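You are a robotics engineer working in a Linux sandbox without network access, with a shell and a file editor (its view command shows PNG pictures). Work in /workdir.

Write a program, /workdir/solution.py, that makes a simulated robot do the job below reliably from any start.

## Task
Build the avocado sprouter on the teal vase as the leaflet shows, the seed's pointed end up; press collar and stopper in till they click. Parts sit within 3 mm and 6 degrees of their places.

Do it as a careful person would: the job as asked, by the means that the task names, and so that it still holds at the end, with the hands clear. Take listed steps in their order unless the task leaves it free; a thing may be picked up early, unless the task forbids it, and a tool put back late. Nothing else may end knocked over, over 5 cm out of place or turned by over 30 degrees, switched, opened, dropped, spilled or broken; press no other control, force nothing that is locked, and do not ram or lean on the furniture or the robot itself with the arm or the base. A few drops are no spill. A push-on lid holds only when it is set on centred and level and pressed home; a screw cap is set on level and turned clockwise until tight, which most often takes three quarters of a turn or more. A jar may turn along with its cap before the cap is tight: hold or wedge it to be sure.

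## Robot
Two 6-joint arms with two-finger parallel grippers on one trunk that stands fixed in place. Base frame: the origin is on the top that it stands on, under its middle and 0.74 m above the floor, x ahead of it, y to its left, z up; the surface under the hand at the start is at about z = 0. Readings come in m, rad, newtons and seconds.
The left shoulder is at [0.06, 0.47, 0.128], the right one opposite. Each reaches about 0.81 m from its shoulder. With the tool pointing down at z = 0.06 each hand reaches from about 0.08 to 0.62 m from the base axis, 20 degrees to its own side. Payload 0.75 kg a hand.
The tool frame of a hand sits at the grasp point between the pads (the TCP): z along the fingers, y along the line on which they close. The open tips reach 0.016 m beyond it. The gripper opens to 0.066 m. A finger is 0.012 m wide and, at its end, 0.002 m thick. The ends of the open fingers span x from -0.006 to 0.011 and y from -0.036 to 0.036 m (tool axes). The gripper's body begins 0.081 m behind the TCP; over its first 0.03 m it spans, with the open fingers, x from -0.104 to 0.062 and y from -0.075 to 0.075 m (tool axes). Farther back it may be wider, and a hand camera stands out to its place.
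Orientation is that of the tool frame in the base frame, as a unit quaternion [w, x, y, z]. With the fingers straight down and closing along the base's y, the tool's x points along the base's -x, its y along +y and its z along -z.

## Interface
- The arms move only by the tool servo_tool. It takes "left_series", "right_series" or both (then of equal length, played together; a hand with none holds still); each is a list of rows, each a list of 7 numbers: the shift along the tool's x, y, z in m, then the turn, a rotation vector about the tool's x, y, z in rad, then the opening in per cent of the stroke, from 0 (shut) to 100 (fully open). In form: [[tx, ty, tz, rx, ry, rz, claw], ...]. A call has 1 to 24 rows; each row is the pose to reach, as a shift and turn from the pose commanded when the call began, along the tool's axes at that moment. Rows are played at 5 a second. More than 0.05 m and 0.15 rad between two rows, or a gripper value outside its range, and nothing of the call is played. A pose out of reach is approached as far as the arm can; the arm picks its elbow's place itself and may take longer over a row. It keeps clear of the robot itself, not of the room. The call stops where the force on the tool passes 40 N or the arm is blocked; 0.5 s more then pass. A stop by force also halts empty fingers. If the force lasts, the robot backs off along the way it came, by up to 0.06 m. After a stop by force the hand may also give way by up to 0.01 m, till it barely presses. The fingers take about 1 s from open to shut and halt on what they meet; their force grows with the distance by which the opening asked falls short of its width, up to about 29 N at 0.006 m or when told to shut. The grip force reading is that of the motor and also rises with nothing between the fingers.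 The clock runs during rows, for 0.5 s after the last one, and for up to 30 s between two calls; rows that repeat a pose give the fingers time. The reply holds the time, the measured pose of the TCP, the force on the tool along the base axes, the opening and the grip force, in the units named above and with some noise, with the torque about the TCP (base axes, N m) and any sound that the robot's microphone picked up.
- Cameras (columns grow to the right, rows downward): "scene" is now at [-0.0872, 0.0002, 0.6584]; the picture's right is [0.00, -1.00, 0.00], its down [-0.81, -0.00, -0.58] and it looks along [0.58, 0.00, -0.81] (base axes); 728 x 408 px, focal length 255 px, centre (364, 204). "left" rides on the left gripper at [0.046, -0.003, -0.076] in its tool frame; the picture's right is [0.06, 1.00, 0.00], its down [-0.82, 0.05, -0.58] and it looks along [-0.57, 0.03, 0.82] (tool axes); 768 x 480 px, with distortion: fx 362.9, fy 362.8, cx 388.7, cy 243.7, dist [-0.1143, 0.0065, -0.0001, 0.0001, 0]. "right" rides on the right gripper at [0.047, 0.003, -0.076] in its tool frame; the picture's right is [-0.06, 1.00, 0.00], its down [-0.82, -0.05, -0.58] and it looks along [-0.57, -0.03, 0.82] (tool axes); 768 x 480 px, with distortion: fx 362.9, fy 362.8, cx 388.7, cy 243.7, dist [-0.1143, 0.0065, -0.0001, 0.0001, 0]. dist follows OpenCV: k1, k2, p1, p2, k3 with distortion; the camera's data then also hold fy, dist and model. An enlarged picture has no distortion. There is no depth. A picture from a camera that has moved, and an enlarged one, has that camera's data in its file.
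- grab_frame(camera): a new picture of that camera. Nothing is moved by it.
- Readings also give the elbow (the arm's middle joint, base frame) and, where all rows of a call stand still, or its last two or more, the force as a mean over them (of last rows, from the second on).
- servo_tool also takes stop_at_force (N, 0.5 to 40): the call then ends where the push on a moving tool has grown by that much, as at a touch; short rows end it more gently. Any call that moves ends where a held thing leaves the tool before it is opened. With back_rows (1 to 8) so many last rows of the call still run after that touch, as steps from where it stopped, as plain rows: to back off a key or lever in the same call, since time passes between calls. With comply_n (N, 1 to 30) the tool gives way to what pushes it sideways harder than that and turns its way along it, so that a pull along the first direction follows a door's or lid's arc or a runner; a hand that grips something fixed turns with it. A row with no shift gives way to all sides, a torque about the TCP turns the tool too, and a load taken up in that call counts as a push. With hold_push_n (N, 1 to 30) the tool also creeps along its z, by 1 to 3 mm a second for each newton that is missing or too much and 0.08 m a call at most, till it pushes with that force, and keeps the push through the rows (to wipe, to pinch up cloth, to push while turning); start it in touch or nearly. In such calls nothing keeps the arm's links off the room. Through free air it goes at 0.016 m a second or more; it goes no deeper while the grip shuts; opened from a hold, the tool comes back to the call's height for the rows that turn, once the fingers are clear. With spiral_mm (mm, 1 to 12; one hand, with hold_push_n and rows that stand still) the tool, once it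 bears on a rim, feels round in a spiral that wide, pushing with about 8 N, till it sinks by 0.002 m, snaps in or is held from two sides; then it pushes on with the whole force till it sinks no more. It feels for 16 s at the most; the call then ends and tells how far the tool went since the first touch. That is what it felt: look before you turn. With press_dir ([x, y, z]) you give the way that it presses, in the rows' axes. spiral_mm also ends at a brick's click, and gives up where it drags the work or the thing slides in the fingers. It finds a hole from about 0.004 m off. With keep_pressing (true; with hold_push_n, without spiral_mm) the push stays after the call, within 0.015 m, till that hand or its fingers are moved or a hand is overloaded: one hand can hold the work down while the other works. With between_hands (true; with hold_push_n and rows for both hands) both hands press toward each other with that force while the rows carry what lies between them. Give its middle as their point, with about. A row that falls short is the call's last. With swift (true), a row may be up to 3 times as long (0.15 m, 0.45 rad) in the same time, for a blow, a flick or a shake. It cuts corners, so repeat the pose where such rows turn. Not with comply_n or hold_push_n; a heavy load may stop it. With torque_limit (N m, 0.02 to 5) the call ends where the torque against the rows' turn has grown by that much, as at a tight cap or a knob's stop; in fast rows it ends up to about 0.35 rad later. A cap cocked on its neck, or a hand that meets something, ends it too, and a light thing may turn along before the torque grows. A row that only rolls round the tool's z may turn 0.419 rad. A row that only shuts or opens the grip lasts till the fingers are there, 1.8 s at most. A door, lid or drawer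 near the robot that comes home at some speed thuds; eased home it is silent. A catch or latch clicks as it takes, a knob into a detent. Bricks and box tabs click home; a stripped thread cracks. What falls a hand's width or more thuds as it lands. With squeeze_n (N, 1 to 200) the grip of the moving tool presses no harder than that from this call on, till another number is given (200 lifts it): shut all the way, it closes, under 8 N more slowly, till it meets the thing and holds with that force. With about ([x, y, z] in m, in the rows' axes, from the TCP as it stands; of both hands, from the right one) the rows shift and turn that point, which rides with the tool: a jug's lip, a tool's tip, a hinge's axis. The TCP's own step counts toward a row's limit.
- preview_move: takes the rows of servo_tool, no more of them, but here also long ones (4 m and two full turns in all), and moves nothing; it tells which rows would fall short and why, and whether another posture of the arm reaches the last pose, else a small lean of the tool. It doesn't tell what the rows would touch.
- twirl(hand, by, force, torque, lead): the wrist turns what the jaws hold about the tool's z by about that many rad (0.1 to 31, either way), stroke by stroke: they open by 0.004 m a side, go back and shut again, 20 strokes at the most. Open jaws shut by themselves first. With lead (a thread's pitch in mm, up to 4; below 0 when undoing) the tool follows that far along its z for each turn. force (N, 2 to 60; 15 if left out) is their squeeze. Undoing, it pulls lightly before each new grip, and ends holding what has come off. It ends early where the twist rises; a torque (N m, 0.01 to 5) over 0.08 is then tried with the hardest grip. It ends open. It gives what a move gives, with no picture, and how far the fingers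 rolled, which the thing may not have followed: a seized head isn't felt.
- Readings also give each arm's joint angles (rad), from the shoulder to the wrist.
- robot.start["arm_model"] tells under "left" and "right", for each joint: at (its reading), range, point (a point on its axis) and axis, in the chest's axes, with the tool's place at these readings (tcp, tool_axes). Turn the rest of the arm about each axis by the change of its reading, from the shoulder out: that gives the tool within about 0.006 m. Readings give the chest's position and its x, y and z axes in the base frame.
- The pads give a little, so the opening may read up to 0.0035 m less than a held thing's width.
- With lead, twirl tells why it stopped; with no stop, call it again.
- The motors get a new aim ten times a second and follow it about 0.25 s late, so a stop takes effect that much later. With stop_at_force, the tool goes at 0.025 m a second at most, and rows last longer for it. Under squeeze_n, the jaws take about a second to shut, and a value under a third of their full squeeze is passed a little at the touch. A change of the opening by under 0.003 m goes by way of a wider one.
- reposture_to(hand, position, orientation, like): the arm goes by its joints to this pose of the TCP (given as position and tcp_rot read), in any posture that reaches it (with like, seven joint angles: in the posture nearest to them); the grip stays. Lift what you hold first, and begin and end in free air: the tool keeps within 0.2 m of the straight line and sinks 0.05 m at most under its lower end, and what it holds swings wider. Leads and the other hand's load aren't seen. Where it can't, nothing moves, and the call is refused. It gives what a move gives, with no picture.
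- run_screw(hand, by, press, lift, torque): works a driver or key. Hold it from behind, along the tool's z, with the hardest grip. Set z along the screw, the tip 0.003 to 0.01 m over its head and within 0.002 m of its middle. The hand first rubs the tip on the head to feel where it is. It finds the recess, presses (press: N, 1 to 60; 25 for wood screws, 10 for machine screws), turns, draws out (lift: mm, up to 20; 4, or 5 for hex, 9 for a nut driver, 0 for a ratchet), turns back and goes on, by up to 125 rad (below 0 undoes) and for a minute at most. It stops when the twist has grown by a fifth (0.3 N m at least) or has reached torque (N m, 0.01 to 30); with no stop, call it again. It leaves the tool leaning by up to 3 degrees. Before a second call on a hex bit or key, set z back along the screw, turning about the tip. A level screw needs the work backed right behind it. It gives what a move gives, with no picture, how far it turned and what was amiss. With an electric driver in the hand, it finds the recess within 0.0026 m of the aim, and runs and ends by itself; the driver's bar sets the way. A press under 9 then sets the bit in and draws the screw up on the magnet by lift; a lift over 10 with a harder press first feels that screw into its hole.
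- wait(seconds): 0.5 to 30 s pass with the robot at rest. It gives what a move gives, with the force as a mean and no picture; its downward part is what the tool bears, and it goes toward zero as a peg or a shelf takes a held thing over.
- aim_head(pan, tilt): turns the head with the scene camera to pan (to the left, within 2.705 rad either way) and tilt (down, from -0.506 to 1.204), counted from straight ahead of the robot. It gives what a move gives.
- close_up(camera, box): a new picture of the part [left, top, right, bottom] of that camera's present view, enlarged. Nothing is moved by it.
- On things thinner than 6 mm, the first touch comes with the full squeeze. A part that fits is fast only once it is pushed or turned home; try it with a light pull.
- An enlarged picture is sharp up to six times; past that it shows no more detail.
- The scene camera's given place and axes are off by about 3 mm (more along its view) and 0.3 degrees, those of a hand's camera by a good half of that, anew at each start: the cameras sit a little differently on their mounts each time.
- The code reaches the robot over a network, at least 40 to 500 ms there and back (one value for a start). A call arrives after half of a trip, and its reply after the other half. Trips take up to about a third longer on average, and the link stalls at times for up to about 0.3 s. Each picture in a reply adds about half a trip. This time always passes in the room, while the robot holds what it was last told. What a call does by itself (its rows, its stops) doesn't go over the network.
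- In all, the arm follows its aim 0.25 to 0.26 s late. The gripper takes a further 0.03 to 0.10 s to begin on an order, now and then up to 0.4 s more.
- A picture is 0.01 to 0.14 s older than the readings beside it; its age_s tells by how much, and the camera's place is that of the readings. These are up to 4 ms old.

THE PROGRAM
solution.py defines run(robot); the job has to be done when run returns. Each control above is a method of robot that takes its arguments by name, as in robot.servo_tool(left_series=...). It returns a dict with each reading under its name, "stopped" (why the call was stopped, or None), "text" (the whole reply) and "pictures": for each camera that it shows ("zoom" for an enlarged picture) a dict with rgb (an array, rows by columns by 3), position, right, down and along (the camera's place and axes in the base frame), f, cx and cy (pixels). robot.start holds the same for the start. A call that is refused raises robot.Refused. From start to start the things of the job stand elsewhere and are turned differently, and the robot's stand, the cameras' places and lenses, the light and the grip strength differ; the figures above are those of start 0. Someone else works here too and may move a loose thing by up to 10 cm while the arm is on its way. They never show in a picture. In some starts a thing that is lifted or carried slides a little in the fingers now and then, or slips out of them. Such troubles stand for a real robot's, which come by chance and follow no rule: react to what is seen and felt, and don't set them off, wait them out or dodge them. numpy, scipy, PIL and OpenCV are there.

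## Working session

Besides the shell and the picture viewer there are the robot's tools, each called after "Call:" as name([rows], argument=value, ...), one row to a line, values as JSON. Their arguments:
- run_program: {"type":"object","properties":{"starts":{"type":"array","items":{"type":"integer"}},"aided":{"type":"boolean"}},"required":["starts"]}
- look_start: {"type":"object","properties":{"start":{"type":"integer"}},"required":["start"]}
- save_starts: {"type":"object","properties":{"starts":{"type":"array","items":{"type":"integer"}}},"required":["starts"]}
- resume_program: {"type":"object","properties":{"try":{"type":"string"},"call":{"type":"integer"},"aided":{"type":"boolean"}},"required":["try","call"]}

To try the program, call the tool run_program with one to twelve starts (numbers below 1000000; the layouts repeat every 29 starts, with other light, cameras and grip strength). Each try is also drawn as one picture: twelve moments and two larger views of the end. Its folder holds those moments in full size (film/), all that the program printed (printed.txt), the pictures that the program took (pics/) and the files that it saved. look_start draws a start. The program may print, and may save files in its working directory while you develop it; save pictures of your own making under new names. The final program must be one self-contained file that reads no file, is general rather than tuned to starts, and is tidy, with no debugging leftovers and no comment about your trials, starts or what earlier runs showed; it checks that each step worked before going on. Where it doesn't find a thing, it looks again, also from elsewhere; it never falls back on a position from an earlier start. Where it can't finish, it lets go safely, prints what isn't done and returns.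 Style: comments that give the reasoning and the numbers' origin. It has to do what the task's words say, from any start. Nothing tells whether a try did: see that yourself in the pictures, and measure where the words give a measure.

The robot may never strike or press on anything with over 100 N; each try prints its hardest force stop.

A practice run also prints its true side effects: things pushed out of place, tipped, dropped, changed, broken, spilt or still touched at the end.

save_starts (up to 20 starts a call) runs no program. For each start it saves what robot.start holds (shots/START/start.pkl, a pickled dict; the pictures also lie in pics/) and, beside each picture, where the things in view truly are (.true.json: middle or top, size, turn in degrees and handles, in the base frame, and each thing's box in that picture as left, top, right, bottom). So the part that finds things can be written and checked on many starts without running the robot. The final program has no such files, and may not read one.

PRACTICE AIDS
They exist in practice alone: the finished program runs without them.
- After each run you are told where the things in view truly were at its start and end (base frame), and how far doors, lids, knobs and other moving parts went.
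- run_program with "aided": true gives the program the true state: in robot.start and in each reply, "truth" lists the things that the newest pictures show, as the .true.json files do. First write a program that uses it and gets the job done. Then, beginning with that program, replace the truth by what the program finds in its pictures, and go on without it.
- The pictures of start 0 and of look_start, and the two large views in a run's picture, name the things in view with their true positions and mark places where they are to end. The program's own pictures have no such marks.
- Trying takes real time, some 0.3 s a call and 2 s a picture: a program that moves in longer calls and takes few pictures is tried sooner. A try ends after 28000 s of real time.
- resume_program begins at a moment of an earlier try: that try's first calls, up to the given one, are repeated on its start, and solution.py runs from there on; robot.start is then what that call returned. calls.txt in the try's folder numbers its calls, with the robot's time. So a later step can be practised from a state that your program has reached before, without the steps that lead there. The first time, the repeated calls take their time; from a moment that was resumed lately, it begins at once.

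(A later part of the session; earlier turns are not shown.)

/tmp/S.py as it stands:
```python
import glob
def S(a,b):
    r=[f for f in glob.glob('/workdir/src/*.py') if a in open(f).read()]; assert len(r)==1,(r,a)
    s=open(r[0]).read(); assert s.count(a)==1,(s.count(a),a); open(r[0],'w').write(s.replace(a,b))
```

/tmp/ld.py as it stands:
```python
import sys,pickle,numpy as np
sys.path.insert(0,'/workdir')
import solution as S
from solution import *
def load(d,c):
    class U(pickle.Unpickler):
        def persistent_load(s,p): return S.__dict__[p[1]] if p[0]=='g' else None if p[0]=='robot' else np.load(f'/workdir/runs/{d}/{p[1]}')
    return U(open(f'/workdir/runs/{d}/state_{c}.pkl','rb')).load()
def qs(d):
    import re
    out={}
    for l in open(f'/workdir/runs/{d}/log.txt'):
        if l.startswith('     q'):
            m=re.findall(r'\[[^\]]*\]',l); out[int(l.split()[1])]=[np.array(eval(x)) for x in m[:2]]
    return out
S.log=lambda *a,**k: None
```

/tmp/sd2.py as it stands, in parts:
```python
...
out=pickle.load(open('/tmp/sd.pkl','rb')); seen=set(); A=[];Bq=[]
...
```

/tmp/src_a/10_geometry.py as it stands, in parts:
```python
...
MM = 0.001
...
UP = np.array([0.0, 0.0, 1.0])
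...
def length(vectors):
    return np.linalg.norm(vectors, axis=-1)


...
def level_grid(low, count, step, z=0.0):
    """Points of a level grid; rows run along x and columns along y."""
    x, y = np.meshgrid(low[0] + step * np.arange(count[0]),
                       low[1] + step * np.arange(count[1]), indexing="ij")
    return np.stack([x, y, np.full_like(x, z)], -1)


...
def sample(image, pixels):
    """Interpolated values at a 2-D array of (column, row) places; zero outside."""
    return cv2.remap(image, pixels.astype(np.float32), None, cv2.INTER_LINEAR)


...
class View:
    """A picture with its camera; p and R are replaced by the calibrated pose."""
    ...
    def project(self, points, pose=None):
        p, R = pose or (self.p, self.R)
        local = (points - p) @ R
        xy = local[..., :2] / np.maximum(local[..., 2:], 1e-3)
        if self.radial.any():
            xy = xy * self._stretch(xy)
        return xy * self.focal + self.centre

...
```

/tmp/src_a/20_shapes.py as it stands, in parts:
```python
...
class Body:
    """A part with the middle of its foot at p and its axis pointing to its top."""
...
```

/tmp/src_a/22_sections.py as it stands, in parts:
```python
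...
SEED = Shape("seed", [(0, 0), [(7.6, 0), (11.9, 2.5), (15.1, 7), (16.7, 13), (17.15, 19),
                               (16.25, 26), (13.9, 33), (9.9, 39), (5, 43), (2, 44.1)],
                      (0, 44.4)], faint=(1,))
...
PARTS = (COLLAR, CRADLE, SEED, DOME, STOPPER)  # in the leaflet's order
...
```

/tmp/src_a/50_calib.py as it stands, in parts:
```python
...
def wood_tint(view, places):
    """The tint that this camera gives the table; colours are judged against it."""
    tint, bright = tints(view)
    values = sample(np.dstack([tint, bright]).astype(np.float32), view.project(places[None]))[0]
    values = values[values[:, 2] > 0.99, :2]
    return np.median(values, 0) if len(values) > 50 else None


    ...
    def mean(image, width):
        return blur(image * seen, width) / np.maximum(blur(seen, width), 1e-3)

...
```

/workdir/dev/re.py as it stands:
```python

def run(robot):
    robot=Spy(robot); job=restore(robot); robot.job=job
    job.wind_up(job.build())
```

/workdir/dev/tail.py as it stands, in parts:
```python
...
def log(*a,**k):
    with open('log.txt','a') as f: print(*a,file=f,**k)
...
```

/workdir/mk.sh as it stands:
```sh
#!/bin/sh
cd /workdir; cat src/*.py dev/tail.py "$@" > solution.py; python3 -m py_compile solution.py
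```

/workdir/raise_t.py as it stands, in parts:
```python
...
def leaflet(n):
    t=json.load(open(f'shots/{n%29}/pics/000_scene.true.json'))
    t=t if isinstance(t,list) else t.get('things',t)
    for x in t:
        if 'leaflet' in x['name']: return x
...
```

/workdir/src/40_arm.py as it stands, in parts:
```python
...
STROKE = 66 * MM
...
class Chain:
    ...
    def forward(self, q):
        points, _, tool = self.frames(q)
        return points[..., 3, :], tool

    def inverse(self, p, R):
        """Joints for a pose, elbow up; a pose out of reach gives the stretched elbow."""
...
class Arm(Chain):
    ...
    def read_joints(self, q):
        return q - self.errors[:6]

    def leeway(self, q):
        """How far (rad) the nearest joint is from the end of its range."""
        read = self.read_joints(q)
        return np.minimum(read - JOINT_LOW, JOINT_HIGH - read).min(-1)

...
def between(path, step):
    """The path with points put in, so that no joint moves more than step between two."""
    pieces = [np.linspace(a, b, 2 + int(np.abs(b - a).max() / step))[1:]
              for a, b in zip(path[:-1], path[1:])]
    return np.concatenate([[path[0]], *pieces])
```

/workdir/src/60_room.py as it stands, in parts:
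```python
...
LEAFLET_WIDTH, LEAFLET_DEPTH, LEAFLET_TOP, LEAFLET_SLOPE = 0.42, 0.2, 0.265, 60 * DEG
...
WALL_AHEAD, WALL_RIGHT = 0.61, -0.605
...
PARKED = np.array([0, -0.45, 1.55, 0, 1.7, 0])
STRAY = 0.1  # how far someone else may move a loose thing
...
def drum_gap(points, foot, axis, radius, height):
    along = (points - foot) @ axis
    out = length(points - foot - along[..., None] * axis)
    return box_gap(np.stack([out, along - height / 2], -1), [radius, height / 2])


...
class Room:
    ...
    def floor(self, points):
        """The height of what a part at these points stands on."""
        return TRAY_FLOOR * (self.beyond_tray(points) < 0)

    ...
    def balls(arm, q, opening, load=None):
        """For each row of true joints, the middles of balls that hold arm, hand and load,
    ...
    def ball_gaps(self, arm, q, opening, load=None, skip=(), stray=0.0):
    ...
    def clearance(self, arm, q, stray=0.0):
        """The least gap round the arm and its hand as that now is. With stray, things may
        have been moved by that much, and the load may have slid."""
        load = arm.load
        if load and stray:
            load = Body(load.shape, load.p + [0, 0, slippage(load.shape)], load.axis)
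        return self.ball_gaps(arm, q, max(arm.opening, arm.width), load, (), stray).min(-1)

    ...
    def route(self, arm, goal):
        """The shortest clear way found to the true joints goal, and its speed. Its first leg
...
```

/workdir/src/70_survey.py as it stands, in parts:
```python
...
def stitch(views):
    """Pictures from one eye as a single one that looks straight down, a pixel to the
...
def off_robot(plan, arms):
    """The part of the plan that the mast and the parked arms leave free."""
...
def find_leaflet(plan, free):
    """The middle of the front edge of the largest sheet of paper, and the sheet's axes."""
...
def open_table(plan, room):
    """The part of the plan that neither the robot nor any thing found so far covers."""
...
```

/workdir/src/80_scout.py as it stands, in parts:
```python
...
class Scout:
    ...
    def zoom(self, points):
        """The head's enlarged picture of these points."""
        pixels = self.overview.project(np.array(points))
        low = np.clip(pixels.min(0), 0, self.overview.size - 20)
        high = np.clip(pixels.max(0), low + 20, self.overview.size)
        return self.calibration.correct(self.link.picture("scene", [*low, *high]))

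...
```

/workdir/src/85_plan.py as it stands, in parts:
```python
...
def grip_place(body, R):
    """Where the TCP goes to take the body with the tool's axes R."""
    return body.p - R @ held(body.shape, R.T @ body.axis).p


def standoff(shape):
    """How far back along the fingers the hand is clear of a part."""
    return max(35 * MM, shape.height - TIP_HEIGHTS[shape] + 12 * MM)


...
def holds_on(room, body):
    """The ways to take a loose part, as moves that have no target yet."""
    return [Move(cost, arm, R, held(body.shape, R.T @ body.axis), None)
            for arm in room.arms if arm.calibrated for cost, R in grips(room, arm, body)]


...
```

View /tmp/wall.png

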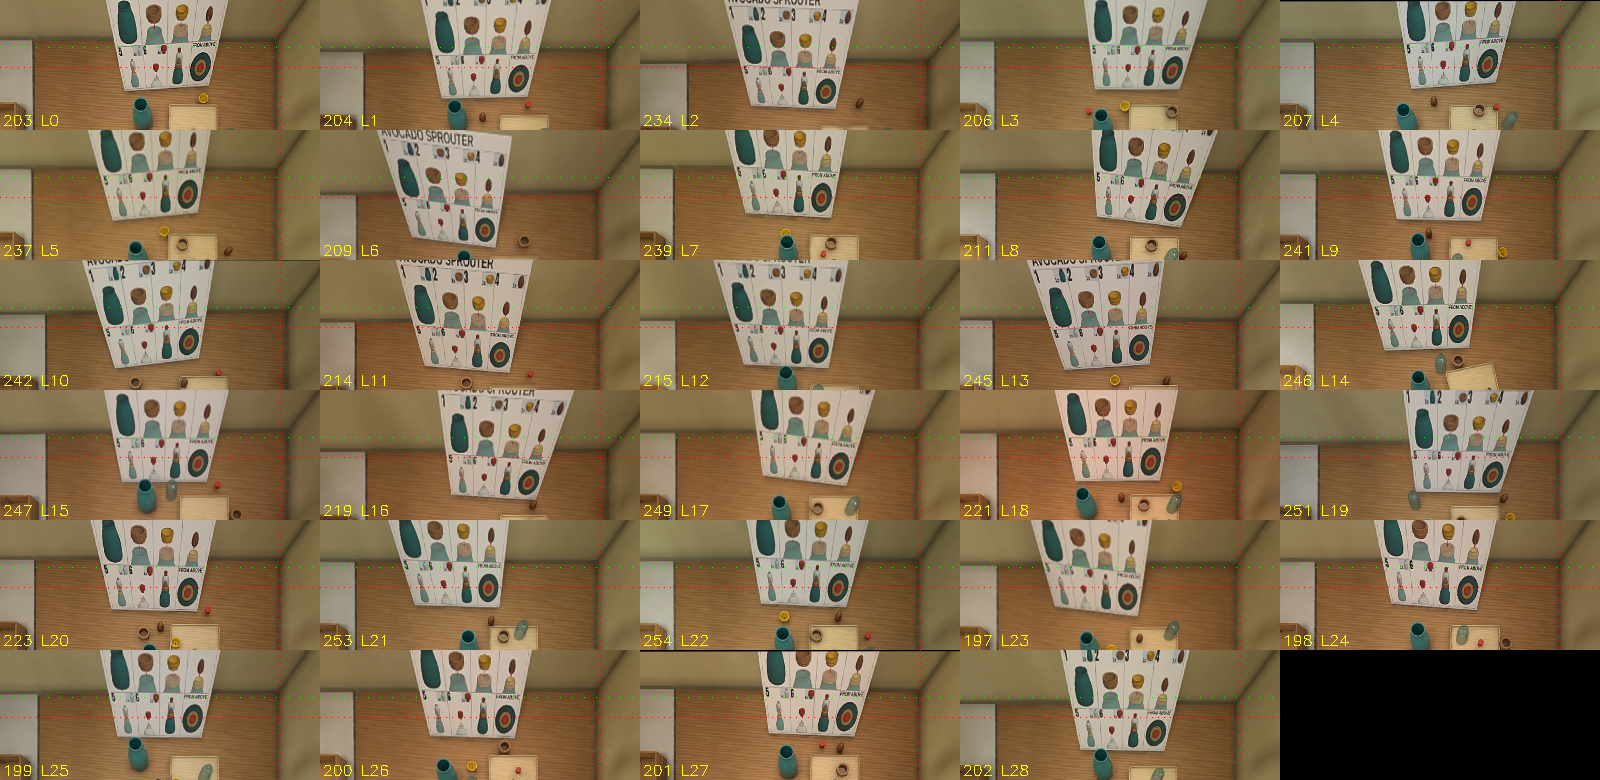

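```bash
cd /workdir; cat > /tmp/far2.py <<'E'
import glob,json,numpy as np,cv2,sys
exec(open('/tmp/ld.py').read())
seen={}
for d in sorted(glob.glob('runs/05[0-9]_*')+glob.glob('runs/06*'))[::-1]:
    s=int(d.split('start')[1])
    f=[p for p in sorted(glob.glob(d+'/pics/*scene.png')) if '000_' not in p]
    z=sorted(glob.glob(d+'/pics/*zoom.png'))[:6]
    if not f or s%29 in seen or len(z)<6: continue
    def V(p):
        j=json.load(open(p[:-3]+'json')); j['rgb']=cv2.imread(p)[...,::-1]; return View(j)
    v=V(f[0]); plan=stitch([V(p) for p in z])
    plan.wood=wood_tint(plan,level_grid([0.05, -0.3], (30, 65), 10 * MM).reshape(-1, 3))
    L=find_leaflet(plan,(plan.open>0)&(plan.cells[...,0]>0.2)&(abs(plan.cells[...,1])<0.4))
    cells=level_grid([0.5,-0.48],(400,40),MM)
    t=sample(v.log,v.project(cells)).mean(1); rg=t[:,0]-t[:,1]
    k=np.argmax(rg<(rg[:60].mean()+rg[-60:].mean())/2)
    rear=max((L[0]+L[1]@[0.2,s_*0.21,0])[0] for s_ in(-1,1)); mid=(L[0]+L[1]@[0.2,0,0])[0]
    seen[s%29]=(s,0.5+k*MM,round(rear,3),round(mid,3),round(0.5+k*MM-rear,3),round(0.5+k*MM-mid,3))
for k in sorted(seen): print(k,seen[k])
E
python3 /tmp/far2.py | sed 's/np.float64//g'
```

```text
0 (203, (0.738), (0.713), (0.698), (0.025), (0.04))
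1 (204, (0.688), (0.655), (0.651), (0.033), (0.037))
2 (234, (0.637), (0.614), (0.605), (0.023), (0.032))
3 (206, (0.736), (0.695), (0.695), (0.041), (0.041))
4 (207, (0.737), (0.729), (0.711), (0.008), (0.026))
5 (237, (0.742), (0.723), (0.703), (0.019), (0.039))
6 (209, (0.63), (0.602), (0.576), (0.028), (0.054))
7 (239, (0.739), (0.721), (0.71), (0.018), (0.029))
8 (211, (0.732), (0.703), (0.677), (0.029), (0.055))
9 (241, (0.724), (0.691), (0.687), (0.033), (0.037))
10 (242, (0.6819999999999999), (0.645), (0.619), (0.037), (0.063))
11 (214, (0.637), (0.609), (0.593), (0.028), (0.044))
12 (215, (0.644), (0.618), (0.607), (0.026), (0.037))
13 (245, (0.64), (0.616), (0.604), (0.024), (0.036))
14 (246, (0.729), (0.699), (0.693), (0.03), (0.036))
15 (247, (0.736), (0.683), (0.683), (0.053), (0.053))
16 (219, (0.639), (0.616), (0.603), (0.023), (0.036))
17 (249, (0.731), (0.712), (0.686), (0.019), (0.045))
18 (221, (0.742), (0.689), (0.687), (0.053), (0.055))
19 (251, (0.6799999999999999), (0.633), (0.629), (0.047), (0.051))
20 (223, (0.743), (0.693), (0.688), (0.05), (0.055))
21 (253, (0.729), (0.714), (0.707), (0.015), (0.022))
22 (254, (0.739), (0.721), (0.71), (0.018), (0.029))
23 (197, (0.719), (0.708), (0.681), (0.011), (0.038))
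24 (198, (0.736), (0.723), (0.706), (0.013), (0.03))
25 (199, (0.73), (0.707), (0.703), (0.023), (0.027))
26 (200, (0.739), (0.712), (0.704), (0.027), (0.035))
27 (201, (0.739), (0.726), (0.717), (0.013), (0.022))
28 (202, (0.677), (0.642), (0.639), (0.035), (0.038))
```

```bash
cd /workdir; cat > /tmp/ss.py <<'E'
import glob,re
for f in sorted(glob.glob('runs/0[456]*/log.txt')):
    L=[l for l in open(f) if not l.startswith('     q')]
    for i,l in enumerate(L):
        if l.startswith('    seed ['):
            s=eval(l[9:].replace('np.float64',''))
            if max(s[1:5])>s[0]+0.02 and max(s)>0.45: print(f[5:18],s,L[i+1].strip()[:110])
E
python3 /tmp/ss.py
```

```text
041_start89/l [0.94, 0.75, 0.69, 0.99] found seed [-0.01  0.01  1.  ] | mine [ 408.  -287.2   22.1] 0.7
043_start132/ [0.86, 0.54, 0.75, 0.93] found seed [ 0.86 -0.5  -0.08] | mine [ 362.7 -265.8   17.1] 94.9
044_start138/ [0.96, 0.52, 1.0, 0.57] found seed [0. 0. 1.] | mine [ 452.4 -187.5   22.2] 0.2
049_start143/ [0.89, 0.92, 0.54, 0.61] found seed [-0.02 -0.    1.  ] | mine [ 437.5 -199.9   22.1] 0.9
049_start147/ [0.81, 0.38, 0.57, 0.85] found seed [-0.02  0.01  1.  ] | mine [ 412.6 -289.4   22.3] 1.3
054_start121/ [0.96, 0.99, 0.65, 0.98, 0.72] found seed [0.01 0.01 1.  ] | mine [ 327.1 -344.3   22.2] 0.6
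057_start183/ [0.91, 0.8, 0.7, 0.94, 0.95] found seed [0.01 0.   1.  ] | mine [461.  106.9  22.1] 0.4
059_start190/ [0.91, 0.71, 0.71, 0.95, 0.75] found seed [0.01 0.01 1.  ] | mine [ 360.5 -257.3   22.5] 0.6
059_start193/ [0.97, 0.62, 0.6, 1.0, 1.0] found seed [0. 0. 1.] | mine [ 444.1 -364.7   22.3] 0.3
061_start197/ [0.62, 0.52, 0.49, 0.67, 0.65] found seed [-0.04  0.    1.  ] | mine [337.6 -96.7  27. ] 2.1
061_start60/l [0.96, 0.99, 0.46, 0.61, 1.0] found seed [ 0.01 -0.    1.  ] | mine [ 418.5 -292.3   22.2] 0.6
063_start205/ [0.94, 0.62, 0.99, 0.65, 0.99] found seed [-0.02  0.03  1.  ] | mine [ 416.3 -290.2   22.1] 2.1
063_start205/ [0.95, 0.98, 0.65, 0.62, 0.98] found seed [0.01 0.   1.  ] | mine [ 416.8 -292.    22.1] 0.6
064_start234/ [0.89, 0.62, 0.96, 0.78, 0.95] found seed [ 0.87 -0.48 -0.06] | mine [ 420.8 -293.8   17.2] 93.2
064_start254/ [0.93, 0.55, 0.75, 0.54, 0.98] found seed [-0.01  0.01  1.  ] | mine [ 445.2 -190.2   22. ] 0.6
```

```bash
cd /workdir; cat > /tmp/e1.py <<'E'
exec(open('/tmp/S.py').read())
S('''    def gaps(self, points, skip=(), stray=0.0):
        """Distance from points to the nearest thing other than the table and the arms' links."""
        gaps = [WALL_AHEAD - points[..., 0], points[..., 1] - WALL_RIGHT,
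                drum_gap(''','''    def wall_gap(self, points):
        """Distance to the walls. The leaflet stands wholly in front of the one ahead."""
        rear = 0 if self.leaflet is None else self.leaflet[0][0] + LEAFLET_DEPTH
        return np.minimum(max(WALL_AHEAD, rear) - points[..., 0], points[..., 1] - WALL_RIGHT)

    def gaps(self, points, skip=(), stray=0.0):
        """Distance from points to the nearest thing other than the table and the arms' links."""
        gaps = [self.wall_gap(points),
                drum_gap(''')
S('''    free = off_robot(plan, room.arms) & (plan.cells[..., 0] < WALL_AHEAD) \\
        & (plan.cells[..., 1] > WALL_RIGHT)
''','''    free = off_robot(plan, room.arms) & (room.wall_gap(plan.cells) > 0)
''')
S("(760, 1180)","(840, 1180)")
S("for xs in ((-0.09, 0.22), (0.2, 0.7))","for xs in ((-0.09, 0.22), (0.2, 0.75))")
S("""        room.leaflet = find_leaflet(plan, off_robot(plan, self.arms))
""","""        room.leaflet = None
        room.leaflet = find_leaflet(plan, open_table(plan, room))
""")
S("""        room.bodies = {}
        room.leaflet = None
""","""        room.bodies, room.leaflet = {}, None
""")
S("""        return max(found, key=lambda body: body.score + 0.05 * (body.axis[2] > 0.5))
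""","""        # Upright is likeliest; and from afar, the seed looks much the same when it lies end on.
        favour = 0.12 if shape is SEED else 0.05
        return max(found, key=lambda body: body.score + favour * (body.axis[2] > 0.5))
""")
S("""        # At speed the soft joints cut corners by up to 2 cm.
        for stray, margin, speed in ((STRAY, 25 * MM, 0.15), (0, 25 * MM, 0.15),
                                     (0, 12 * MM, 0.06)):
            for up, across, down in ways:
                ends = self.clearance(arm, across[[0, -1]], stray)
                if ends.min() < 0:
                    continue
                path = between(across, 0.03)
                run = np.r_[0, np.cumsum(length(np.diff(arm.forward(path)[0], axis=0)))]
                ramps = np.minimum(ends[0] + 0.3 * run, ends[1] + 0.3 * (run[-1] - run))
""","""        # At speed the soft joints cut corners by up to 2 cm, so a narrower way is gone slower.
        # From either end, the gap has to widen at some rate until it is the margin.
        for stray, margin, rate, speed in ((STRAY, 25 * MM, 0.3, 0.15), (0, 25 * MM, 0.3, 0.15),
                                           (0, 12 * MM, 0.3, 0.06), (0, 6 * MM, 0.0, 0.03)):
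            for up, across, down in ways:
                ends = self.clearance(arm, across[[0, -1]], stray)
                if stray and ends.min() < 0:
                    continue
                path = between(across, 0.03)
                run = np.r_[0, np.cumsum(length(np.diff(arm.forward(path)[0], axis=0)))]
                ramps = np.minimum(ends[0] + rate * run, ends[1] + rate * (run[-1] - run))
""")
E
python3 /tmp/e1.py; ./mk.sh
```

```text
(no output)
```

```bash
cd /workdir; python3 - <<'E'
exec(open('/tmp/S.py').read())
S("(0, 6 * MM, 0.0, 0.03)","(0, 6 * MM, 0.1, 0.03)")
E
./mk.sh; nproc; cat > /tmp/esc.py <<'E'
exec(open('/tmp/ld.py').read())
import glob,time
from multiprocessing import Pool
def worst(room,arm,q,stray=0):
    g=room.ball_gaps(arm,q,max(arm.opening,arm.width),arm.load,(),stray); pts,r=room.balls(arm,q,max(arm.opening,arm.width),arm.load); k=np.argmin(g); p,R=arm.forward(q)
    return f'gap {g[k]/MM:.1f} ball {k}/{len(g)} at {np.round(pts[k]/MM)} leeway {arm.leeway(q):.2f}'
def one(d):
    c=min(int(f.split('_')[-1][:-4]) for f in glob.glob(f'runs/{d}/state_*'))
    job=load(d,c); room=job.room; rng=np.random.default_rng(1); out=[]; tiers=[]
    S.log=lambda *a,**k: tiers.append(a[3]+a[2]) if a and a[0]=='  route' else None
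    n=0
    while n<14:
        for a in job.arms: a.read=a.read_joints(PARKED); a.opening=a.width=STROKE
        shape=PARTS[rng.integers(5)]; p=np.array([rng.uniform(-0.04,0.7),rng.uniform(-0.58,0.4),0]); 
        if room.gaps(p+0.02*UP,[shape])<shape.radius: continue
        p[2]=room.floor(p); old=room.bodies[shape]; body=room.bodies[shape]=Body(shape,p)
        hs=holds_on(room,body)
        if hs:
            n+=1
            mv=min(hs,key=lambda h:h.cost); arm=mv.arm;R=mv.R
            q=arm.inverse(grip_place(body,R)-R[:,2]*standoff(shape),R)
            try: room.route(arm,q)
            except Setback: out.append(f'{d} TO {shape.name} {np.round(p/MM)} {arm.side} {mv.cost:.1f} '+worst(room,arm,q))
            q=arm.inverse(grip_place(body,R)-R[:,2]*standoff(shape)+rng.normal(size=3)*4*MM,R)
            arm.read=arm.read_joints(q)
            try: room.route(arm,PARKED)
            except Setback: out.append(f'{d} FROM {shape.name} {np.round(p/MM)} {arm.side} {mv.cost:.1f} '+worst(room,arm,q))
        room.bodies[shape]=old
    return out,tiers
ds=[d[5:] for d in sorted(glob.glob('runs/064_*'))]
T=[]
for o,t in Pool(4).map(one,ds):
    T+=t
    for l in o: print(l)
print(Counter(np.round(T,3)))
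E
time OMP_NUM_THREADS=1 timeout 550 python3 /tmp/esc.py
```

```text
2
Counter({np.float64(0.125): 332, np.float64(0.012): 3, np.float64(0.006): 1})
real	2m58.255s
user	5m45.857s
sys	0m1.928s
```

```bash
cd /workdir; echo "064_start254 356" > dev/resume.txt; ./mk.sh dev/re.py
```

```text
(no output)
```

Call:
resume_program(try="064_start254", call=356)

```text
start 254: the program ran to its end; ended at 985 s after 143 calls; force stops 0; side effects: none; picture: runs/065_start254/film.png
truly, at the start (base frame, m): sprouting vase middle [0.297, 0.068, 0.056], turned -42.0 degrees; seed cradle middle [0.449, 0.072, 0.01], turned 94.0 degrees; avocado seed middle [0.446, -0.189, 0.022], turned 123.0 degrees; glass dome middle [0.252, -0.319, 0.042], turned 172.0 degrees; cork collar middle [0.355, -0.084, 0.016], turned -117.0 degrees; vent stopper middle [0.355, -0.333, 0.012], turned -30.0 degrees; sprouter parts tray middle [0.322, -0.17, 0.007], turned -90.0 degrees; sprouter leaflet middle [0.609, -0.027, 0.133], turned -93.0 degrees
truly, at the end (base frame, m): sprouting vase middle [0.297, 0.068, 0.056], turned -42.0 degrees; seed cradle middle [0.297, 0.068, 0.126], turned 75.0 degrees; avocado seed middle [0.297, 0.069, 0.145], turned 169.0 degrees; glass dome middle [0.296, 0.069, 0.167], turned 1.0 degrees; cork collar middle [0.297, 0.068, 0.115], turned -117.0 degrees; vent stopper middle [0.296, 0.069, 0.211], turned -60.0 degrees
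[360] Setback: the stopper was not found
[369] stopper right 11.46 pitch 55 [0.154 0.01  0.013]
[406] stopper left 5.14 pitch -41 [ 0.14 -0.08  0.  ]
[440] stopper left 0.82 pitch 25 [0.297 0.067 0.199]
[485] press
[495]    heard snap stopped None
[496]    heard pop stopped None
[497]    heard snap stopped None
The sprouter is built.
```

```bash
cd /workdir; echo "064_start234 138" > dev/resume.txt
```

```text
(no output)
```

Call:
resume_program(try="064_start234", call=138)

```text
start 234: the program ran to its end; ended at 560 s after 162 calls; force stops 0; side effects: none; picture: runs/066_start234/film.png
truly, at the start (base frame, m): sprouting vase middle [0.204, 0.077, 0.056], turned 73.0 degrees; seed cradle middle [0.184, -0.033, 0.01], turned -63.0 degrees; avocado seed middle [0.417, -0.289, 0.022], turned 138.0 degrees; glass dome middle [0.246, -0.398, 0.042], turned 156.0 degrees; cork collar middle [0.257, -0.22, 0.016], turned 124.0 degrees; vent stopper middle [0.101, -0.18, 0.012], turned -116.0 degrees; sprouter leaflet middle [0.504, 0.031, 0.133], turned -93.0 degrees; sprouter parts tray middle [0.222, -0.22, 0.007], turned -90.0 degrees
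truly, at the end (base frame, m): sprouting vase middle [0.204, 0.077, 0.056], turned 73.0 degrees; seed cradle middle [0.204, 0.076, 0.126], turned -77.0 degrees; avocado seed middle [0.203, 0.077, 0.145], turned -170.0 degrees; glass dome middle [0.203, 0.076, 0.167], turned 126.0 degrees; cork collar middle [0.204, 0.077, 0.115], turned 153.0 degrees; vent stopper middle [0.203, 0.076, 0.211], turned -115.0 degrees
[142] seed right 4.13 pitch -41 [ 0.16 -0.04  0.  ]
[149] Setback: the seed is no longer where it was
[161] seed right 0.8 pitch 17 [0.206 0.075 0.123]
[213] dome right 1.18 pitch 25 [0.208 0.077 0.125]
[253] stopper left 1.03 pitch 25 [0.207 0.075 0.199]
[289] press
[297]    heard snap stopped None
The sprouter is built.
```

```bash
cd /workdir; ./mk.sh
```

```text
(no output)
```

Call:
run_program(starts=[260,261,262,263,264,265,266,267,268,269,270,271])

```text
start 260: the program ran to its end; ended at 718 s after 353 calls; force stops 0; side effects: none; picture: runs/067_start260/film.png
truly, at the start (base frame, m): sprouting vase middle [0.338, 0.076, 0.056], turned 73.0 degrees; seed cradle middle [0.123, -0.123, 0.01], turned -22.0 degrees; avocado seed middle [0.238, 0.117, 0.022], turned -48.0 degrees; glass dome middle [0.294, -0.183, 0.047], turned 75.0 degrees; cork collar middle [0.189, 0.034, 0.011], turned 155.0 degrees; vent stopper middle [0.085, -0.242, 0.012], turned -100.0 degrees; sprouter leaflet middle [0.543, -0.019, 0.133], turned -91.0 degrees; sprouter parts tray middle [0.272, -0.17, 0.007], turned -90.0 degrees
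truly, at the end (base frame, m): sprouting vase middle [0.338, 0.076, 0.056], turned 73.0 degrees; seed cradle middle [0.338, 0.077, 0.126], turned 8.0 degrees; avocado seed middle [0.338, 0.076, 0.145], turned -57.0 degrees; glass dome middle [0.338, 0.076, 0.167], turned 120.0 degrees; cork collar middle [0.338, 0.076, 0.115], turned 170.0 degrees; vent stopper middle [0.338, 0.076, 0.211], turned -84.0 degrees
[55] collar left 0.67 pitch 11 [0.331 0.075 0.104]
[96] press
[106]    heard snap stopped None
[110] cradle left 0.81 pitch 17 [0.335 0.076 0.117]
[155] seed left 0.68 pitch 10 [0.335 0.077 0.122]
[196] dome right 1.69 pitch 10 [0.14 0.   0.  ]
[229] dome left 0.38 pitch 9 [0.336 0.077 0.126]
[271] stopper right 2.23 pitch 3 [0.14 0.   0.  ]
[303] stopper left 0.75 pitch 9 [0.335 0.076 0.199]
[338] press
[349]    heard snap stopped None
The sprouter is built.

start 261: the program ran to its end; ended at 651 s after 355 calls; force stops 0; side effects: none; picture: runs/067_start261/film.png
truly, at the start (base frame, m): sprouting vase middle [0.332, 0.074, 0.056], turned 119.0 degrees; seed cradle middle [0.438, -0.219, 0.01], turned 23.0 degrees; avocado seed middle [0.149, -0.231, 0.022], turned 28.0 degrees; glass dome middle [0.244, -0.322, 0.042], turned -26.0 degrees; cork collar middle [0.215, 0.005, 0.011], turned 158.0 degrees; vent stopper middle [0.2, -0.082, 0.013], turned -94.0 degrees; sprouter parts tray middle [0.322, -0.17, 0.007], turned -90.0 degrees; sprouter leaflet middle [0.592, -0.034, 0.133], turned -86.0 degrees
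truly, at the end (base frame, m): sprouting vase middle [0.332, 0.074, 0.056], turned 119.0 degrees; seed cradle middle [0.331, 0.075, 0.126], turned 82.0 degrees; avocado seed middle [0.332, 0.075, 0.145], turned -64.0 degrees; glass dome middle [0.33, 0.075, 0.167], turned 47.0 degrees; cork collar middle [0.332, 0.074, 0.115], turned 167.0 degrees; vent stopper middle [0.33, 0.075, 0.211], turned -118.0 degrees
[53] collar left 0.66 pitch 10 [0.33  0.07  0.104]
[85] press
[95]    heard snap stopped None
[99] cradle right 1.16 pitch 24 [0.333 0.07  0.118]
[144] seed right 1.35 pitch 23 [0.333 0.071 0.123]
[186] dome right 1.82 pitch 2 [ 0.12 -0.06  0.  ]
[195] Setback: the dome is no longer where it was
[206] dome right 2.08 pitch -13 [ 0.12 -0.06  0.  ]
[237] dome left 0.39 pitch 17 [0.33  0.071 0.126]
[277] stopper right 4.54 pitch -41 [0.24 0.   0.  ]
[313] stopper left 0.77 pitch 10 [0.333 0.071 0.199]
[349]    heard snap stopped None
The sprouter is built.

start 262: the program ran to its end; ended at 1003 s after 518 calls; force stops 0; side effects: none; picture: runs/067_start262/film.png
truly, at the start (base frame, m): sprouting vase middle [0.326, 0.101, 0.056], turned -81.0 degrees; seed cradle middle [0.053, -0.306, 0.01], turned 24.0 degrees; avocado seed middle [0.348, -0.016, 0.022], turned -75.0 degrees; glass dome middle [0.242, -0.289, 0.047], turned 102.0 degrees; cork collar middle [0.239, -0.134, 0.016], turned 167.0 degrees; vent stopper middle [0.411, -0.236, 0.012], turned 45.0 degrees; sprouter parts tray middle [0.272, -0.22, 0.007], turned -90.0 degrees; sprouter leaflet middle [0.55, -0.024, 0.133], turned -89.0 degrees
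truly, at the end (base frame, m): sprouting vase middle [0.326, 0.101, 0.056], turned -81.0 degrees; seed cradle middle [0.061, -0.388, 0.01], turned 25.0 degrees; avocado seed middle [0.348, -0.016, 0.022], turned -75.0 degrees; glass dome middle [0.242, -0.289, 0.047], turned 102.0 degrees; cork collar middle [0.326, 0.101, 0.115], turned -177.0 degrees; vent stopper middle [0.411, -0.236, 0.012], turned 45.0 degrees
[53] collar left 0.91 pitch 26 [0.326 0.101 0.104]
[90] press
[99]    heard snap stopped None
[103] cradle right 2.53 pitch -12 [ 0.12 -0.06  0.  ]
[113] Setback: the cradle is no longer where it was
[152] Setback: the cradle was not found
[189] Setback: the cradle was not found
[226] Setback: the cradle was not found
[263] Setback: the cradle was not found
[300] Setback: the cradle was not found
[337] Setback: the cradle was not found
[374] Setback: the cradle was not found
[410] Setback: the cradle was not found
[446] Setback: the cradle was not found
[482] Setback: the cradle was not found
[518] Setback: the cradle was not found
Not done: the cradle is not in its place; the seed is not in its place; the dome is not in its place; the stopper is not in its place; last setback: the cradle was not found

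start 263: the program ran to its end; ended at 622 s after 343 calls; force stops 0; side effects: none; picture: runs/067_start263/film.png
truly, at the start (base frame, m): sprouting vase middle [0.204, 0.077, 0.056], turned 73.0 degrees; seed cradle middle [0.184, -0.033, 0.01], turned -63.0 degrees; avocado seed middle [0.417, -0.289, 0.022], turned 138.0 degrees; glass dome middle [0.246, -0.398, 0.042], turned 156.0 degrees; cork collar middle [0.257, -0.22, 0.016], turned 124.0 degrees; vent stopper middle [0.101, -0.18, 0.012], turned -116.0 degrees; sprouter parts tray middle [0.222, -0.22, 0.007], turned -90.0 degrees
truly, at the end (base frame, m): sprouting vase middle [0.204, 0.077, 0.056], turned 73.0 degrees; seed cradle middle [0.204, 0.076, 0.126], turned -78.0 degrees; avocado seed middle [0.204, 0.077, 0.145], turned -177.0 degrees; glass dome middle [0.205, 0.075, 0.167], turned 126.0 degrees; cork collar middle [0.204, 0.077, 0.115], turned 153.0 degrees; vent stopper middle [0.205, 0.075, 0.211], turned -132.0 degrees
[53] collar right 0.91 pitch 18 [0.205 0.075 0.104]
[91] press
[102]    heard snap stopped None
[107] cradle left 0.79 pitch 10 [0.208 0.076 0.118]
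[143] seed right 0.87 pitch 17 [0.208 0.076 0.123]
[179]   peck failed seed [ 0.4 -1.7  0.7]
[206] dome right 1.17 pitch 25 [0.208 0.076 0.125]
[248] stopper left 1.14 pitch 25 [0.208 0.075 0.199]
[258] Setback: the stopper is no longer where it was
[269] stopper left 0.94 pitch 17 [0.206 0.076 0.199]
[313] press
[322]    heard snap, pop stopped None
[324]    heard snap stopped None
[325]    heard pop stopped None
[326] press
[339]    heard snap stopped None
[340]    heard pop stopped None
[341]    heard snap stopped None
The sprouter is built.

start 264: the program ran to its end; ended at 474 s after 284 calls; force stops 0; side effects: none; picture: runs/067_start264/film.png
truly, at the start (base frame, m): sprouting vase middle [0.288, 0.074, 0.056], turned 81.0 degrees; seed cradle middle [0.4, -0.029, 0.011], turned 40.0 degrees; avocado seed middle [0.113, -0.314, 0.022], turned 135.0 degrees; glass dome middle [0.188, -0.062, 0.042], turned 55.0 degrees; cork collar middle [0.372, -0.258, 0.016], turned 96.0 degrees; vent stopper middle [0.377, 0.149, 0.012], turned -173.0 degrees; sprouter parts tray middle [0.322, -0.17, 0.007], turned -90.0 degrees; sprouter leaflet middle [0.59, -0.091, 0.133], turned -90.0 degrees
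truly, at the end (base frame, m): sprouting vase middle [0.288, 0.074, 0.056], turned 81.0 degrees; seed cradle middle [0.288, 0.074, 0.126], turned 53.0 degrees; avocado seed middle [0.287, 0.074, 0.145], turned 0.0 degrees; glass dome middle [0.287, 0.073, 0.167], turned 70.0 degrees; cork collar middle [0.288, 0.074, 0.115], turned 121.0 degrees; vent stopper middle [0.287, 0.073, 0.211], turned -157.0 degrees
[52] collar right 1.23 pitch 17 [0.291 0.073 0.103]
[91]    heard snap stopped None
[99] cradle left 0.86 pitch 23 [0.293 0.073 0.116]
[148] seed right 1.82 pitch 25 [0.294 0.074 0.123]
[192] dome left 0.39 pitch 18 [0.293 0.074 0.125]
[236] stopper left 0.79 pitch 18 [0.293 0.073 0.2  ]
[271] press
[281]    heard snap stopped None
The sprouter is built.

start 265: the program ran to its end; ended at 828 s after 404 calls; force stops 0; side effects: none; picture: runs/067_start265/film.png
truly, at the start (base frame, m): sprouting vase middle [0.312, 0.149, 0.056], turned 12.0 degrees; seed cradle middle [0.13, -0.237, 0.01], turned -45.0 degrees; avocado seed middle [0.424, 0.025, 0.022], turned 170.0 degrees; glass dome middle [0.319, -0.335, 0.042], turned 80.0 degrees; cork collar middle [0.381, -0.195, 0.016], turned -136.0 degrees; vent stopper middle [0.396, -0.277, 0.017], turned -151.0 degrees; sprouter parts tray middle [0.322, -0.17, 0.007], turned -90.0 degrees; sprouter leaflet middle [0.608, -0.065, 0.133], turned -86.0 degrees
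truly, at the end (base frame, m): sprouting vase middle [0.312, 0.149, 0.056], turned 12.0 degrees; seed cradle middle [0.311, 0.149, 0.126], turned -24.0 degrees; avocado seed middle [0.312, 0.149, 0.145], turned 170.0 degrees; glass dome middle [0.311, 0.15, 0.167], turned 143.0 degrees; cork collar middle [0.312, 0.149, 0.115], turned -60.0 degrees; vent stopper middle [0.311, 0.15, 0.211], turned -81.0 degrees
[54] collar right 2.05 pitch 11 [0.16 0.   0.  ]
[85] collar left 0.65 pitch 10 [0.301 0.148 0.104]
[124] press
[133]    heard snap stopped None
[137] cradle right 2.17 pitch 2 [0.16 0.   0.  ]
[169] cradle left 0.69 pitch 9 [0.306 0.15  0.118]
[209] seed left 0.7 pitch 17 [0.306 0.149 0.123]
[252] dome right 1.69 pitch 10 [0.16 0.   0.  ]
[285] dome left 0.35 pitch 10 [0.306 0.149 0.125]
[328] stopper right 2.4 pitch 11 [0.16 0.   0.  ]
[366] stopper left 0.71 pitch 9 [0.305 0.15  0.2  ]
[398]    heard snap stopped None
The sprouter is built.

start 266: the program ran to its end; ended at 516 s after 298 calls; force stops 0; side effects: none; picture: runs/067_start266/film.png
truly, at the start (base frame, m): sprouting vase middle [0.273, 0.091, 0.056], turned -99.0 degrees; seed cradle middle [0.418, -0.031, 0.011], turned 35.0 degrees; avocado seed middle [0.324, -0.34, 0.022], turned 133.0 degrees; glass dome middle [0.193, -0.059, 0.042], turned 44.0 degrees; cork collar middle [0.356, -0.118, 0.016], turned -90.0 degrees; vent stopper middle [0.266, -0.129, 0.017], turned -37.0 degrees; sprouter parts tray middle [0.322, -0.17, 0.007], turned -90.0 degrees; sprouter leaflet middle [0.597, 0.022, 0.133], turned -84.0 degrees
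truly, at the end (base frame, m): sprouting vase middle [0.273, 0.091, 0.056], turned -99.0 degrees; seed cradle middle [0.273, 0.091, 0.126], turned 48.0 degrees; avocado seed middle [0.273, 0.092, 0.145], turned 87.0 degrees; glass dome middle [0.273, 0.091, 0.167], turned 60.0 degrees; cork collar middle [0.273, 0.091, 0.115], turned -78.0 degrees; vent stopper middle [0.273, 0.091, 0.211], turned -38.0 degrees
[53] collar right 1.04 pitch 25 [0.274 0.089 0.104]
[92] press
[101]    heard snap stopped None
[106] cradle right 0.93 pitch 19 [0.274 0.09  0.117]
[147] seed right 1.22 pitch 24 [0.274 0.089 0.123]
[156] Setback: the seed is no longer where it was
[168] seed right 1.4 pitch 25 [0.271 0.089 0.123]
[212] dome left 0.4 pitch 18 [0.275 0.089 0.125]
[260] stopper left 1.16 pitch 25 [0.275 0.089 0.2  ]
[292]    heard snap stopped None
The sprouter is built.

start 267: the program ran to its end; ended at 600 s after 327 calls; force stops 0; side effects: none; picture: runs/067_start267/film.png
truly, at the start (base frame, m): sprouting vase middle [0.248, 0.066, 0.056], turned 78.0 degrees; seed cradle middle [0.111, -0.137, 0.011], turned -168.0 degrees; avocado seed middle [0.256, -0.267, 0.027], turned 90.0 degrees; glass dome middle [0.119, 0.019, 0.042], turned 131.0 degrees; cork collar middle [0.383, -0.219, 0.011], turned 93.0 degrees; vent stopper middle [0.103, -0.227, 0.013], turned -89.0 degrees; sprouter leaflet middle [0.483, 0.117, 0.133], turned -98.0 degrees; sprouter parts tray middle [0.222, -0.17, 0.007], turned -90.0 degrees
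truly, at the end (base frame, m): sprouting vase middle [0.248, 0.066, 0.056], turned 78.0 degrees; seed cradle middle [0.249, 0.066, 0.126], turned 87.0 degrees; avocado seed middle [0.249, 0.066, 0.145], turned 90.0 degrees; glass dome middle [0.249, 0.065, 0.167], turned 176.0 degrees; cork collar middle [0.248, 0.066, 0.115], turned 123.0 degrees; vent stopper middle [0.249, 0.065, 0.211], turned -143.0 degrees
[48] collar right 0.82 pitch 18 [0.246 0.069 0.104]
[91]    heard snap stopped None
[98] cradle right 1.11 pitch 12 [0.251 0.067 0.114]
[140] seed right 1.0 pitch 17 [0.25  0.069 0.122]
[188] dome left 0.38 pitch 10 [0.249 0.069 0.125]
[229] stopper right 4.11 pitch -42 [ 0.1  -0.08  0.  ]
[261] stopper left 0.79 pitch 18 [0.25 0.07 0.2 ]
[297] press
[306]    heard snap, pop stopped None
[309]    heard snap stopped None
[310]    heard pop stopped None
[311] press
[323]    heard snap stopped None
The sprouter is built.

start 268: the program ran to its end; ended at 561 s after 292 calls; force stops 0; side effects: none; picture: runs/067_start268/film.png
truly, at the start (base frame, m): sprouting vase middle [0.3, 0.051, 0.056], turned -82.0 degrees; seed cradle middle [0.409, 0.066, 0.01], turned -51.0 degrees; avocado seed middle [0.187, -0.072, 0.022], turned 16.0 degrees; glass dome middle [0.228, -0.342, 0.042], turned -125.0 degrees; cork collar middle [0.365, -0.153, 0.016], turned 16.0 degrees; vent stopper middle [0.312, -0.115, 0.017], turned 54.0 degrees; sprouter leaflet middle [0.605, 0.051, 0.133], turned -93.0 degrees; sprouter parts tray middle [0.322, -0.17, 0.007], turned -90.0 degrees
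truly, at the end (base frame, m): sprouting vase middle [0.3, 0.051, 0.056], turned -82.0 degrees; seed cradle middle [0.3, 0.051, 0.126], turned -81.0 degrees; avocado seed middle [0.3, 0.05, 0.145], turned 31.0 degrees; glass dome middle [0.3, 0.052, 0.167], turned 174.0 degrees; cork collar middle [0.3, 0.051, 0.115], turned 32.0 degrees; vent stopper middle [0.3, 0.052, 0.211], turned 39.0 degrees
[53] collar right 0.81 pitch 17 [0.299 0.05  0.104]
[96] press
[105]    heard snap stopped None
[110] cradle left 0.89 pitch 10 [0.301 0.051 0.118]
[148] seed left 0.66 pitch 18 [0.302 0.052 0.123]
[189] dome right 1.2 pitch 25 [0.302 0.052 0.125]
[236] stopper left 0.96 pitch 25 [0.301 0.052 0.2  ]
[280] press
[288]    heard snap, pop stopped None
[289]    heard snap stopped None
The sprouter is built.

start 269: the program ran to its end; ended at 677 s after 364 calls; force stops 0; side effects: none; picture: runs/067_start269/film.png
truly, at the start (base frame, m): sprouting vase middle [0.307, 0.086, 0.056], turned 20.0 degrees; seed cradle middle [0.174, -0.227, 0.01], turned 148.0 degrees; avocado seed middle [0.309, -0.307, 0.022], turned 51.0 degrees; glass dome middle [0.291, -0.241, 0.047], turned 90.0 degrees; cork collar middle [0.361, -0.154, 0.016], turned 130.0 degrees; vent stopper middle [0.172, -0.128, 0.012], turned 29.0 degrees; sprouter parts tray middle [0.322, -0.17, 0.007], turned -90.0 degrees; sprouter leaflet middle [0.582, -0.107, 0.133], turned -97.0 degrees
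truly, at the end (base frame, m): sprouting vase middle [0.307, 0.086, 0.056], turned 20.0 degrees; seed cradle middle [0.306, 0.086, 0.126], turned -168.0 degrees; avocado seed middle [0.306, 0.086, 0.145], turned 46.0 degrees; glass dome middle [0.305, 0.085, 0.167], turned 143.0 degrees; cork collar middle [0.307, 0.086, 0.115], turned -142.0 degrees; vent stopper middle [0.305, 0.085, 0.211], turned 45.0 degrees
[53] collar right 1.17 pitch 24 [0.302 0.084 0.104]
[89] press
[98]    heard snap stopped None
[103] cradle right 1.41 pitch 24 [0.304 0.086 0.118]
[142] seed right 1.4 pitch 23 [0.305 0.085 0.123]
[181]   peck failed seed [ 0.1  1.7 -0.1]
[198]   peck failed seed [-0.3 -1.5  0.2]
[216]   peck failed seed [ 0.1 -1.1  0.5]
[245] dome right 1.67 pitch 10 [0.16 0.   0.  ]
[276] dome left 0.36 pitch 10 [0.305 0.085 0.125]
[317] stopper left 0.83 pitch 25 [0.304 0.084 0.2  ]
[354] press
[361]    heard snap stopped None
The sprouter is built.

start 270: the program ran to its end; ended at 572 s after 304 calls; force stops 0; side effects: none; picture: runs/067_start270/film.png
truly, at the start (base frame, m): sprouting vase middle [0.319, 0.089, 0.056], turned -104.0 degrees; seed cradle middle [0.33, -0.311, 0.011], turned 60.0 degrees; avocado seed middle [0.421, 0.052, 0.022], turned 95.0 degrees; glass dome middle [0.269, -0.083, 0.047], turned 48.0 degrees; cork collar middle [0.207, -0.181, 0.013], turned -5.0 degrees; vent stopper middle [0.376, -0.142, 0.017], turned 102.0 degrees; sprouter parts tray middle [0.322, -0.17, 0.007], turned -90.0 degrees; sprouter leaflet middle [0.597, 0.001, 0.133], turned -91.0 degrees
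truly, at the end (base frame, m): sprouting vase middle [0.319, 0.089, 0.056], turned -104.0 degrees; seed cradle middle [0.318, 0.089, 0.126], turned -149.0 degrees; avocado seed middle [0.318, 0.089, 0.145], turned 94.0 degrees; glass dome middle [0.319, 0.09, 0.167], turned 62.0 degrees; cork collar middle [0.319, 0.089, 0.115], turned -122.0 degrees; vent stopper middle [0.319, 0.09, 0.211], turned 97.0 degrees
[53] collar right 1.4 pitch 20 [0.316 0.087 0.104]
[87]    heard snap stopped None
[94] cradle right 1.49 pitch 19 [0.319 0.088 0.117]
[145] seed left 0.91 pitch 4 [0.319 0.087 0.123]
[190] dome left 0.45 pitch 17 [0.32  0.087 0.126]
[240] stopper right 2.07 pitch 9 [0.16 0.   0.  ]
[246] Setback: the stopper is no longer where it was
[256] stopper left 0.88 pitch 25 [0.318 0.087 0.199]
[292] press
[301]    heard snap stopped None
The sprouter is built.

start 271: the program ran to its end; ended at 553 s after 283 calls; force stops 0; side effects: none; picture: runs/067_start271/film.png
truly, at the start (base frame, m): sprouting vase middle [0.205, 0.017, 0.056], turned -178.0 degrees; seed cradle middle [0.087, -0.148, 0.01], turned 98.0 degrees; avocado seed middle [0.32, -0.12, 0.027], turned -18.0 degrees; glass dome middle [0.241, -0.396, 0.042], turned 143.0 degrees; cork collar middle [0.327, 0.117, 0.011], turned 151.0 degrees; vent stopper middle [0.375, -0.291, 0.012], turned -8.0 degrees; sprouter parts tray middle [0.272, -0.22, 0.007], turned -90.0 degrees; sprouter leaflet middle [0.527, 0.023, 0.133], turned -83.0 degrees
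truly, at the end (base frame, m): sprouting vase middle [0.205, 0.017, 0.056], turned -178.0 degrees; seed cradle middle [0.205, 0.017, 0.126], turned 84.0 degrees; avocado seed middle [0.205, 0.019, 0.145], turned -35.0 degrees; glass dome middle [0.205, 0.018, 0.167], turned 165.0 degrees; cork collar middle [0.205, 0.017, 0.115], turned 137.0 degrees; vent stopper middle [0.205, 0.018, 0.211], turned 79.0 degrees; sprouter parts tray middle [0.271, -0.22, 0.007], turned -90.0 degrees
[51] collar left 0.66 pitch 10 [0.204 0.016 0.104]
[88] press
[97]    heard snap stopped None
[101] cradle right 0.81 pitch 10 [0.207 0.016 0.118]
[145] seed right 0.78 pitch 11 [0.206 0.016 0.123]
[195] dome right 0.75 pitch 10 [0.206 0.016 0.125]
[236] stopper right 1.3 pitch 17 [0.206 0.017 0.198]
[272] press
[280]    heard snap stopped None
The sprouter is built.
```

```bash
cd /workdir; ls runs/067_start262/pics | sed -n '40,75p' | tr '\n' ' '; sed -n '103,152p' runs/067_start262/calls.txt | tr '\n' ';'; ls runs/067_start262/film; ls runs/067_start262/state*
```

```text
032_left.png 036_left.json 036_left.png 040_left.json 040_left.png 044_zoom.json 044_zoom.png 048_right.json 048_right.png 052_right.json 052_right.png 056_right.json 056_right.png 060_right.json 060_right.png 064_right.json 064_right.png 068_zoom.json 068_zoom.png 072_zoom.json 072_zoom.png 074_left.json 074_left.png 078_left.json 078_left.png 080_zoom.json 080_zoom.png 089_zoom.json 089_zoom.png 093_zoom.json 093_zoom.png 098_zoom.json 098_zoom.png 112_zoom.json 112_zoom.png 115_zoom.json 103 213.8 s close_up;104 234.2 s servo_tool;105 234.4 s close_up;106 235.9 s wait;107 236.2 s grab_frame;108 242.2 s servo_tool;109 243.2 s servo_tool;110 244.5 s wait;111 244.8 s grab_frame;112 247.7 s wait;113 248.0 s close_up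;114 257.9 s servo_tool;115 260.3 s servo_tool;116 260.7 s close_up;117 261.1 s close_up;118 261.5 s close_up;119 262.0 s close_up;120 262.4 s close_up;121 262.9 s close_up;122 265.7 s close_up;123 267.5 s close_up;124 269.5 s close_up;125 270.7 s close_up;126 279.2 s servo_tool;127 280.6 s wait;128 280.9 s grab_frame;129 284.8 s servo_tool;130 286.0 s wait;131 286.4 s grab_frame;132 290.2 s servo_tool;133 291.5 s wait;134 291.8 s grab_frame;135 296.0 s servo_tool;136 297.3 s wait;137 297.6 s grab_frame;138 301.4 s servo_tool;139 306.4 s servo_tool;140 307.7 s wait;141 308.0 s grab_frame;142 311.9 s servo_tool;143 313.2 s wait;144 313.5 s grab_frame;145 317.4 s servo_tool;146 318.7 s wait;147 319.0 s grab_frame;148 323.1 s servo_tool;149 324.4 s wait;150 324.7 s grab_frame;151 328.4 s servo_tool;152 328.8 s close_up;00_0s.png
01_40s.png
02_74s.png
03_121s.png
04_176s.png
05_234s.png
06_328s.png
07_414s.png
08_568s.png
09_783s.png
10_871s.png
11_1003s.png
runs/067_start262/state_101.pkl
runs/067_start262/state_151.pkl
runs/067_start262/state_188.pkl
runs/067_start262/state_225.pkl
runs/067_start262/state_262.pkl
runs/067_start262/state_299.pkl
runs/067_start262/state_336.pkl
runs/067_start262/state_373.pkl
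runs/067_start262/state_410.pkl
runs/067_start262/state_446.pkl
runs/067_start262/state_482.pkl
runs/067_start262/state_518.pkl
runs/067_start262/state_52.pkl
runs/067_start262/state_78.pkl
runs/067_start262/state_90.pkl
```

```bash
cd /workdir; python3 - <<'E'
import cv2,numpy as np,glob
d='runs/067_start262/pics/'
fs=[d+'116_zoom.png',d+'128_right.png',d+'111_right.png']
import os
print([os.path.exists(f) for f in fs]); print(sorted(os.listdir(d))[68:130:2])
E
```

```text
[False, False, False]
['093_zoom.json', '098_zoom.json', '112_zoom.json', '115_zoom.json', '127_zoom.json', '130_zoom.json', '132_right.json', '136_right.json', '139_zoom.json', '142_zoom.json', '143_zoom.json', '145_zoom.json', '146_zoom.json', '147_zoom.json', '148_zoom.json', '149_zoom.json', '150_zoom.json', '151_zoom.json', '152_zoom.json', '156_right.json', '159_right.json', '162_right.json', '166_right.json', '170_left.json', '174_left.json', '177_left.json', '180_left.json', '183_zoom.json', '184_zoom.json', '185_zoom.json', '186_zoom.json']
```

```bash
cd /workdir; python3 - <<'E'
import cv2,numpy as np,glob
d='runs/067_start262/pics/'
ims=[cv2.imread(d+f) for f in ('142_zoom.png','136_right.png')]
ims=[cv2.resize(i,None,fx=520/i.shape[0],fy=520/i.shape[0]) for i in ims]
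im=np.hstack(ims); cv2.imwrite('/tmp/a.png',np.uint8(255*(im/255.)**.7))
E
```

```text
(no output)
```

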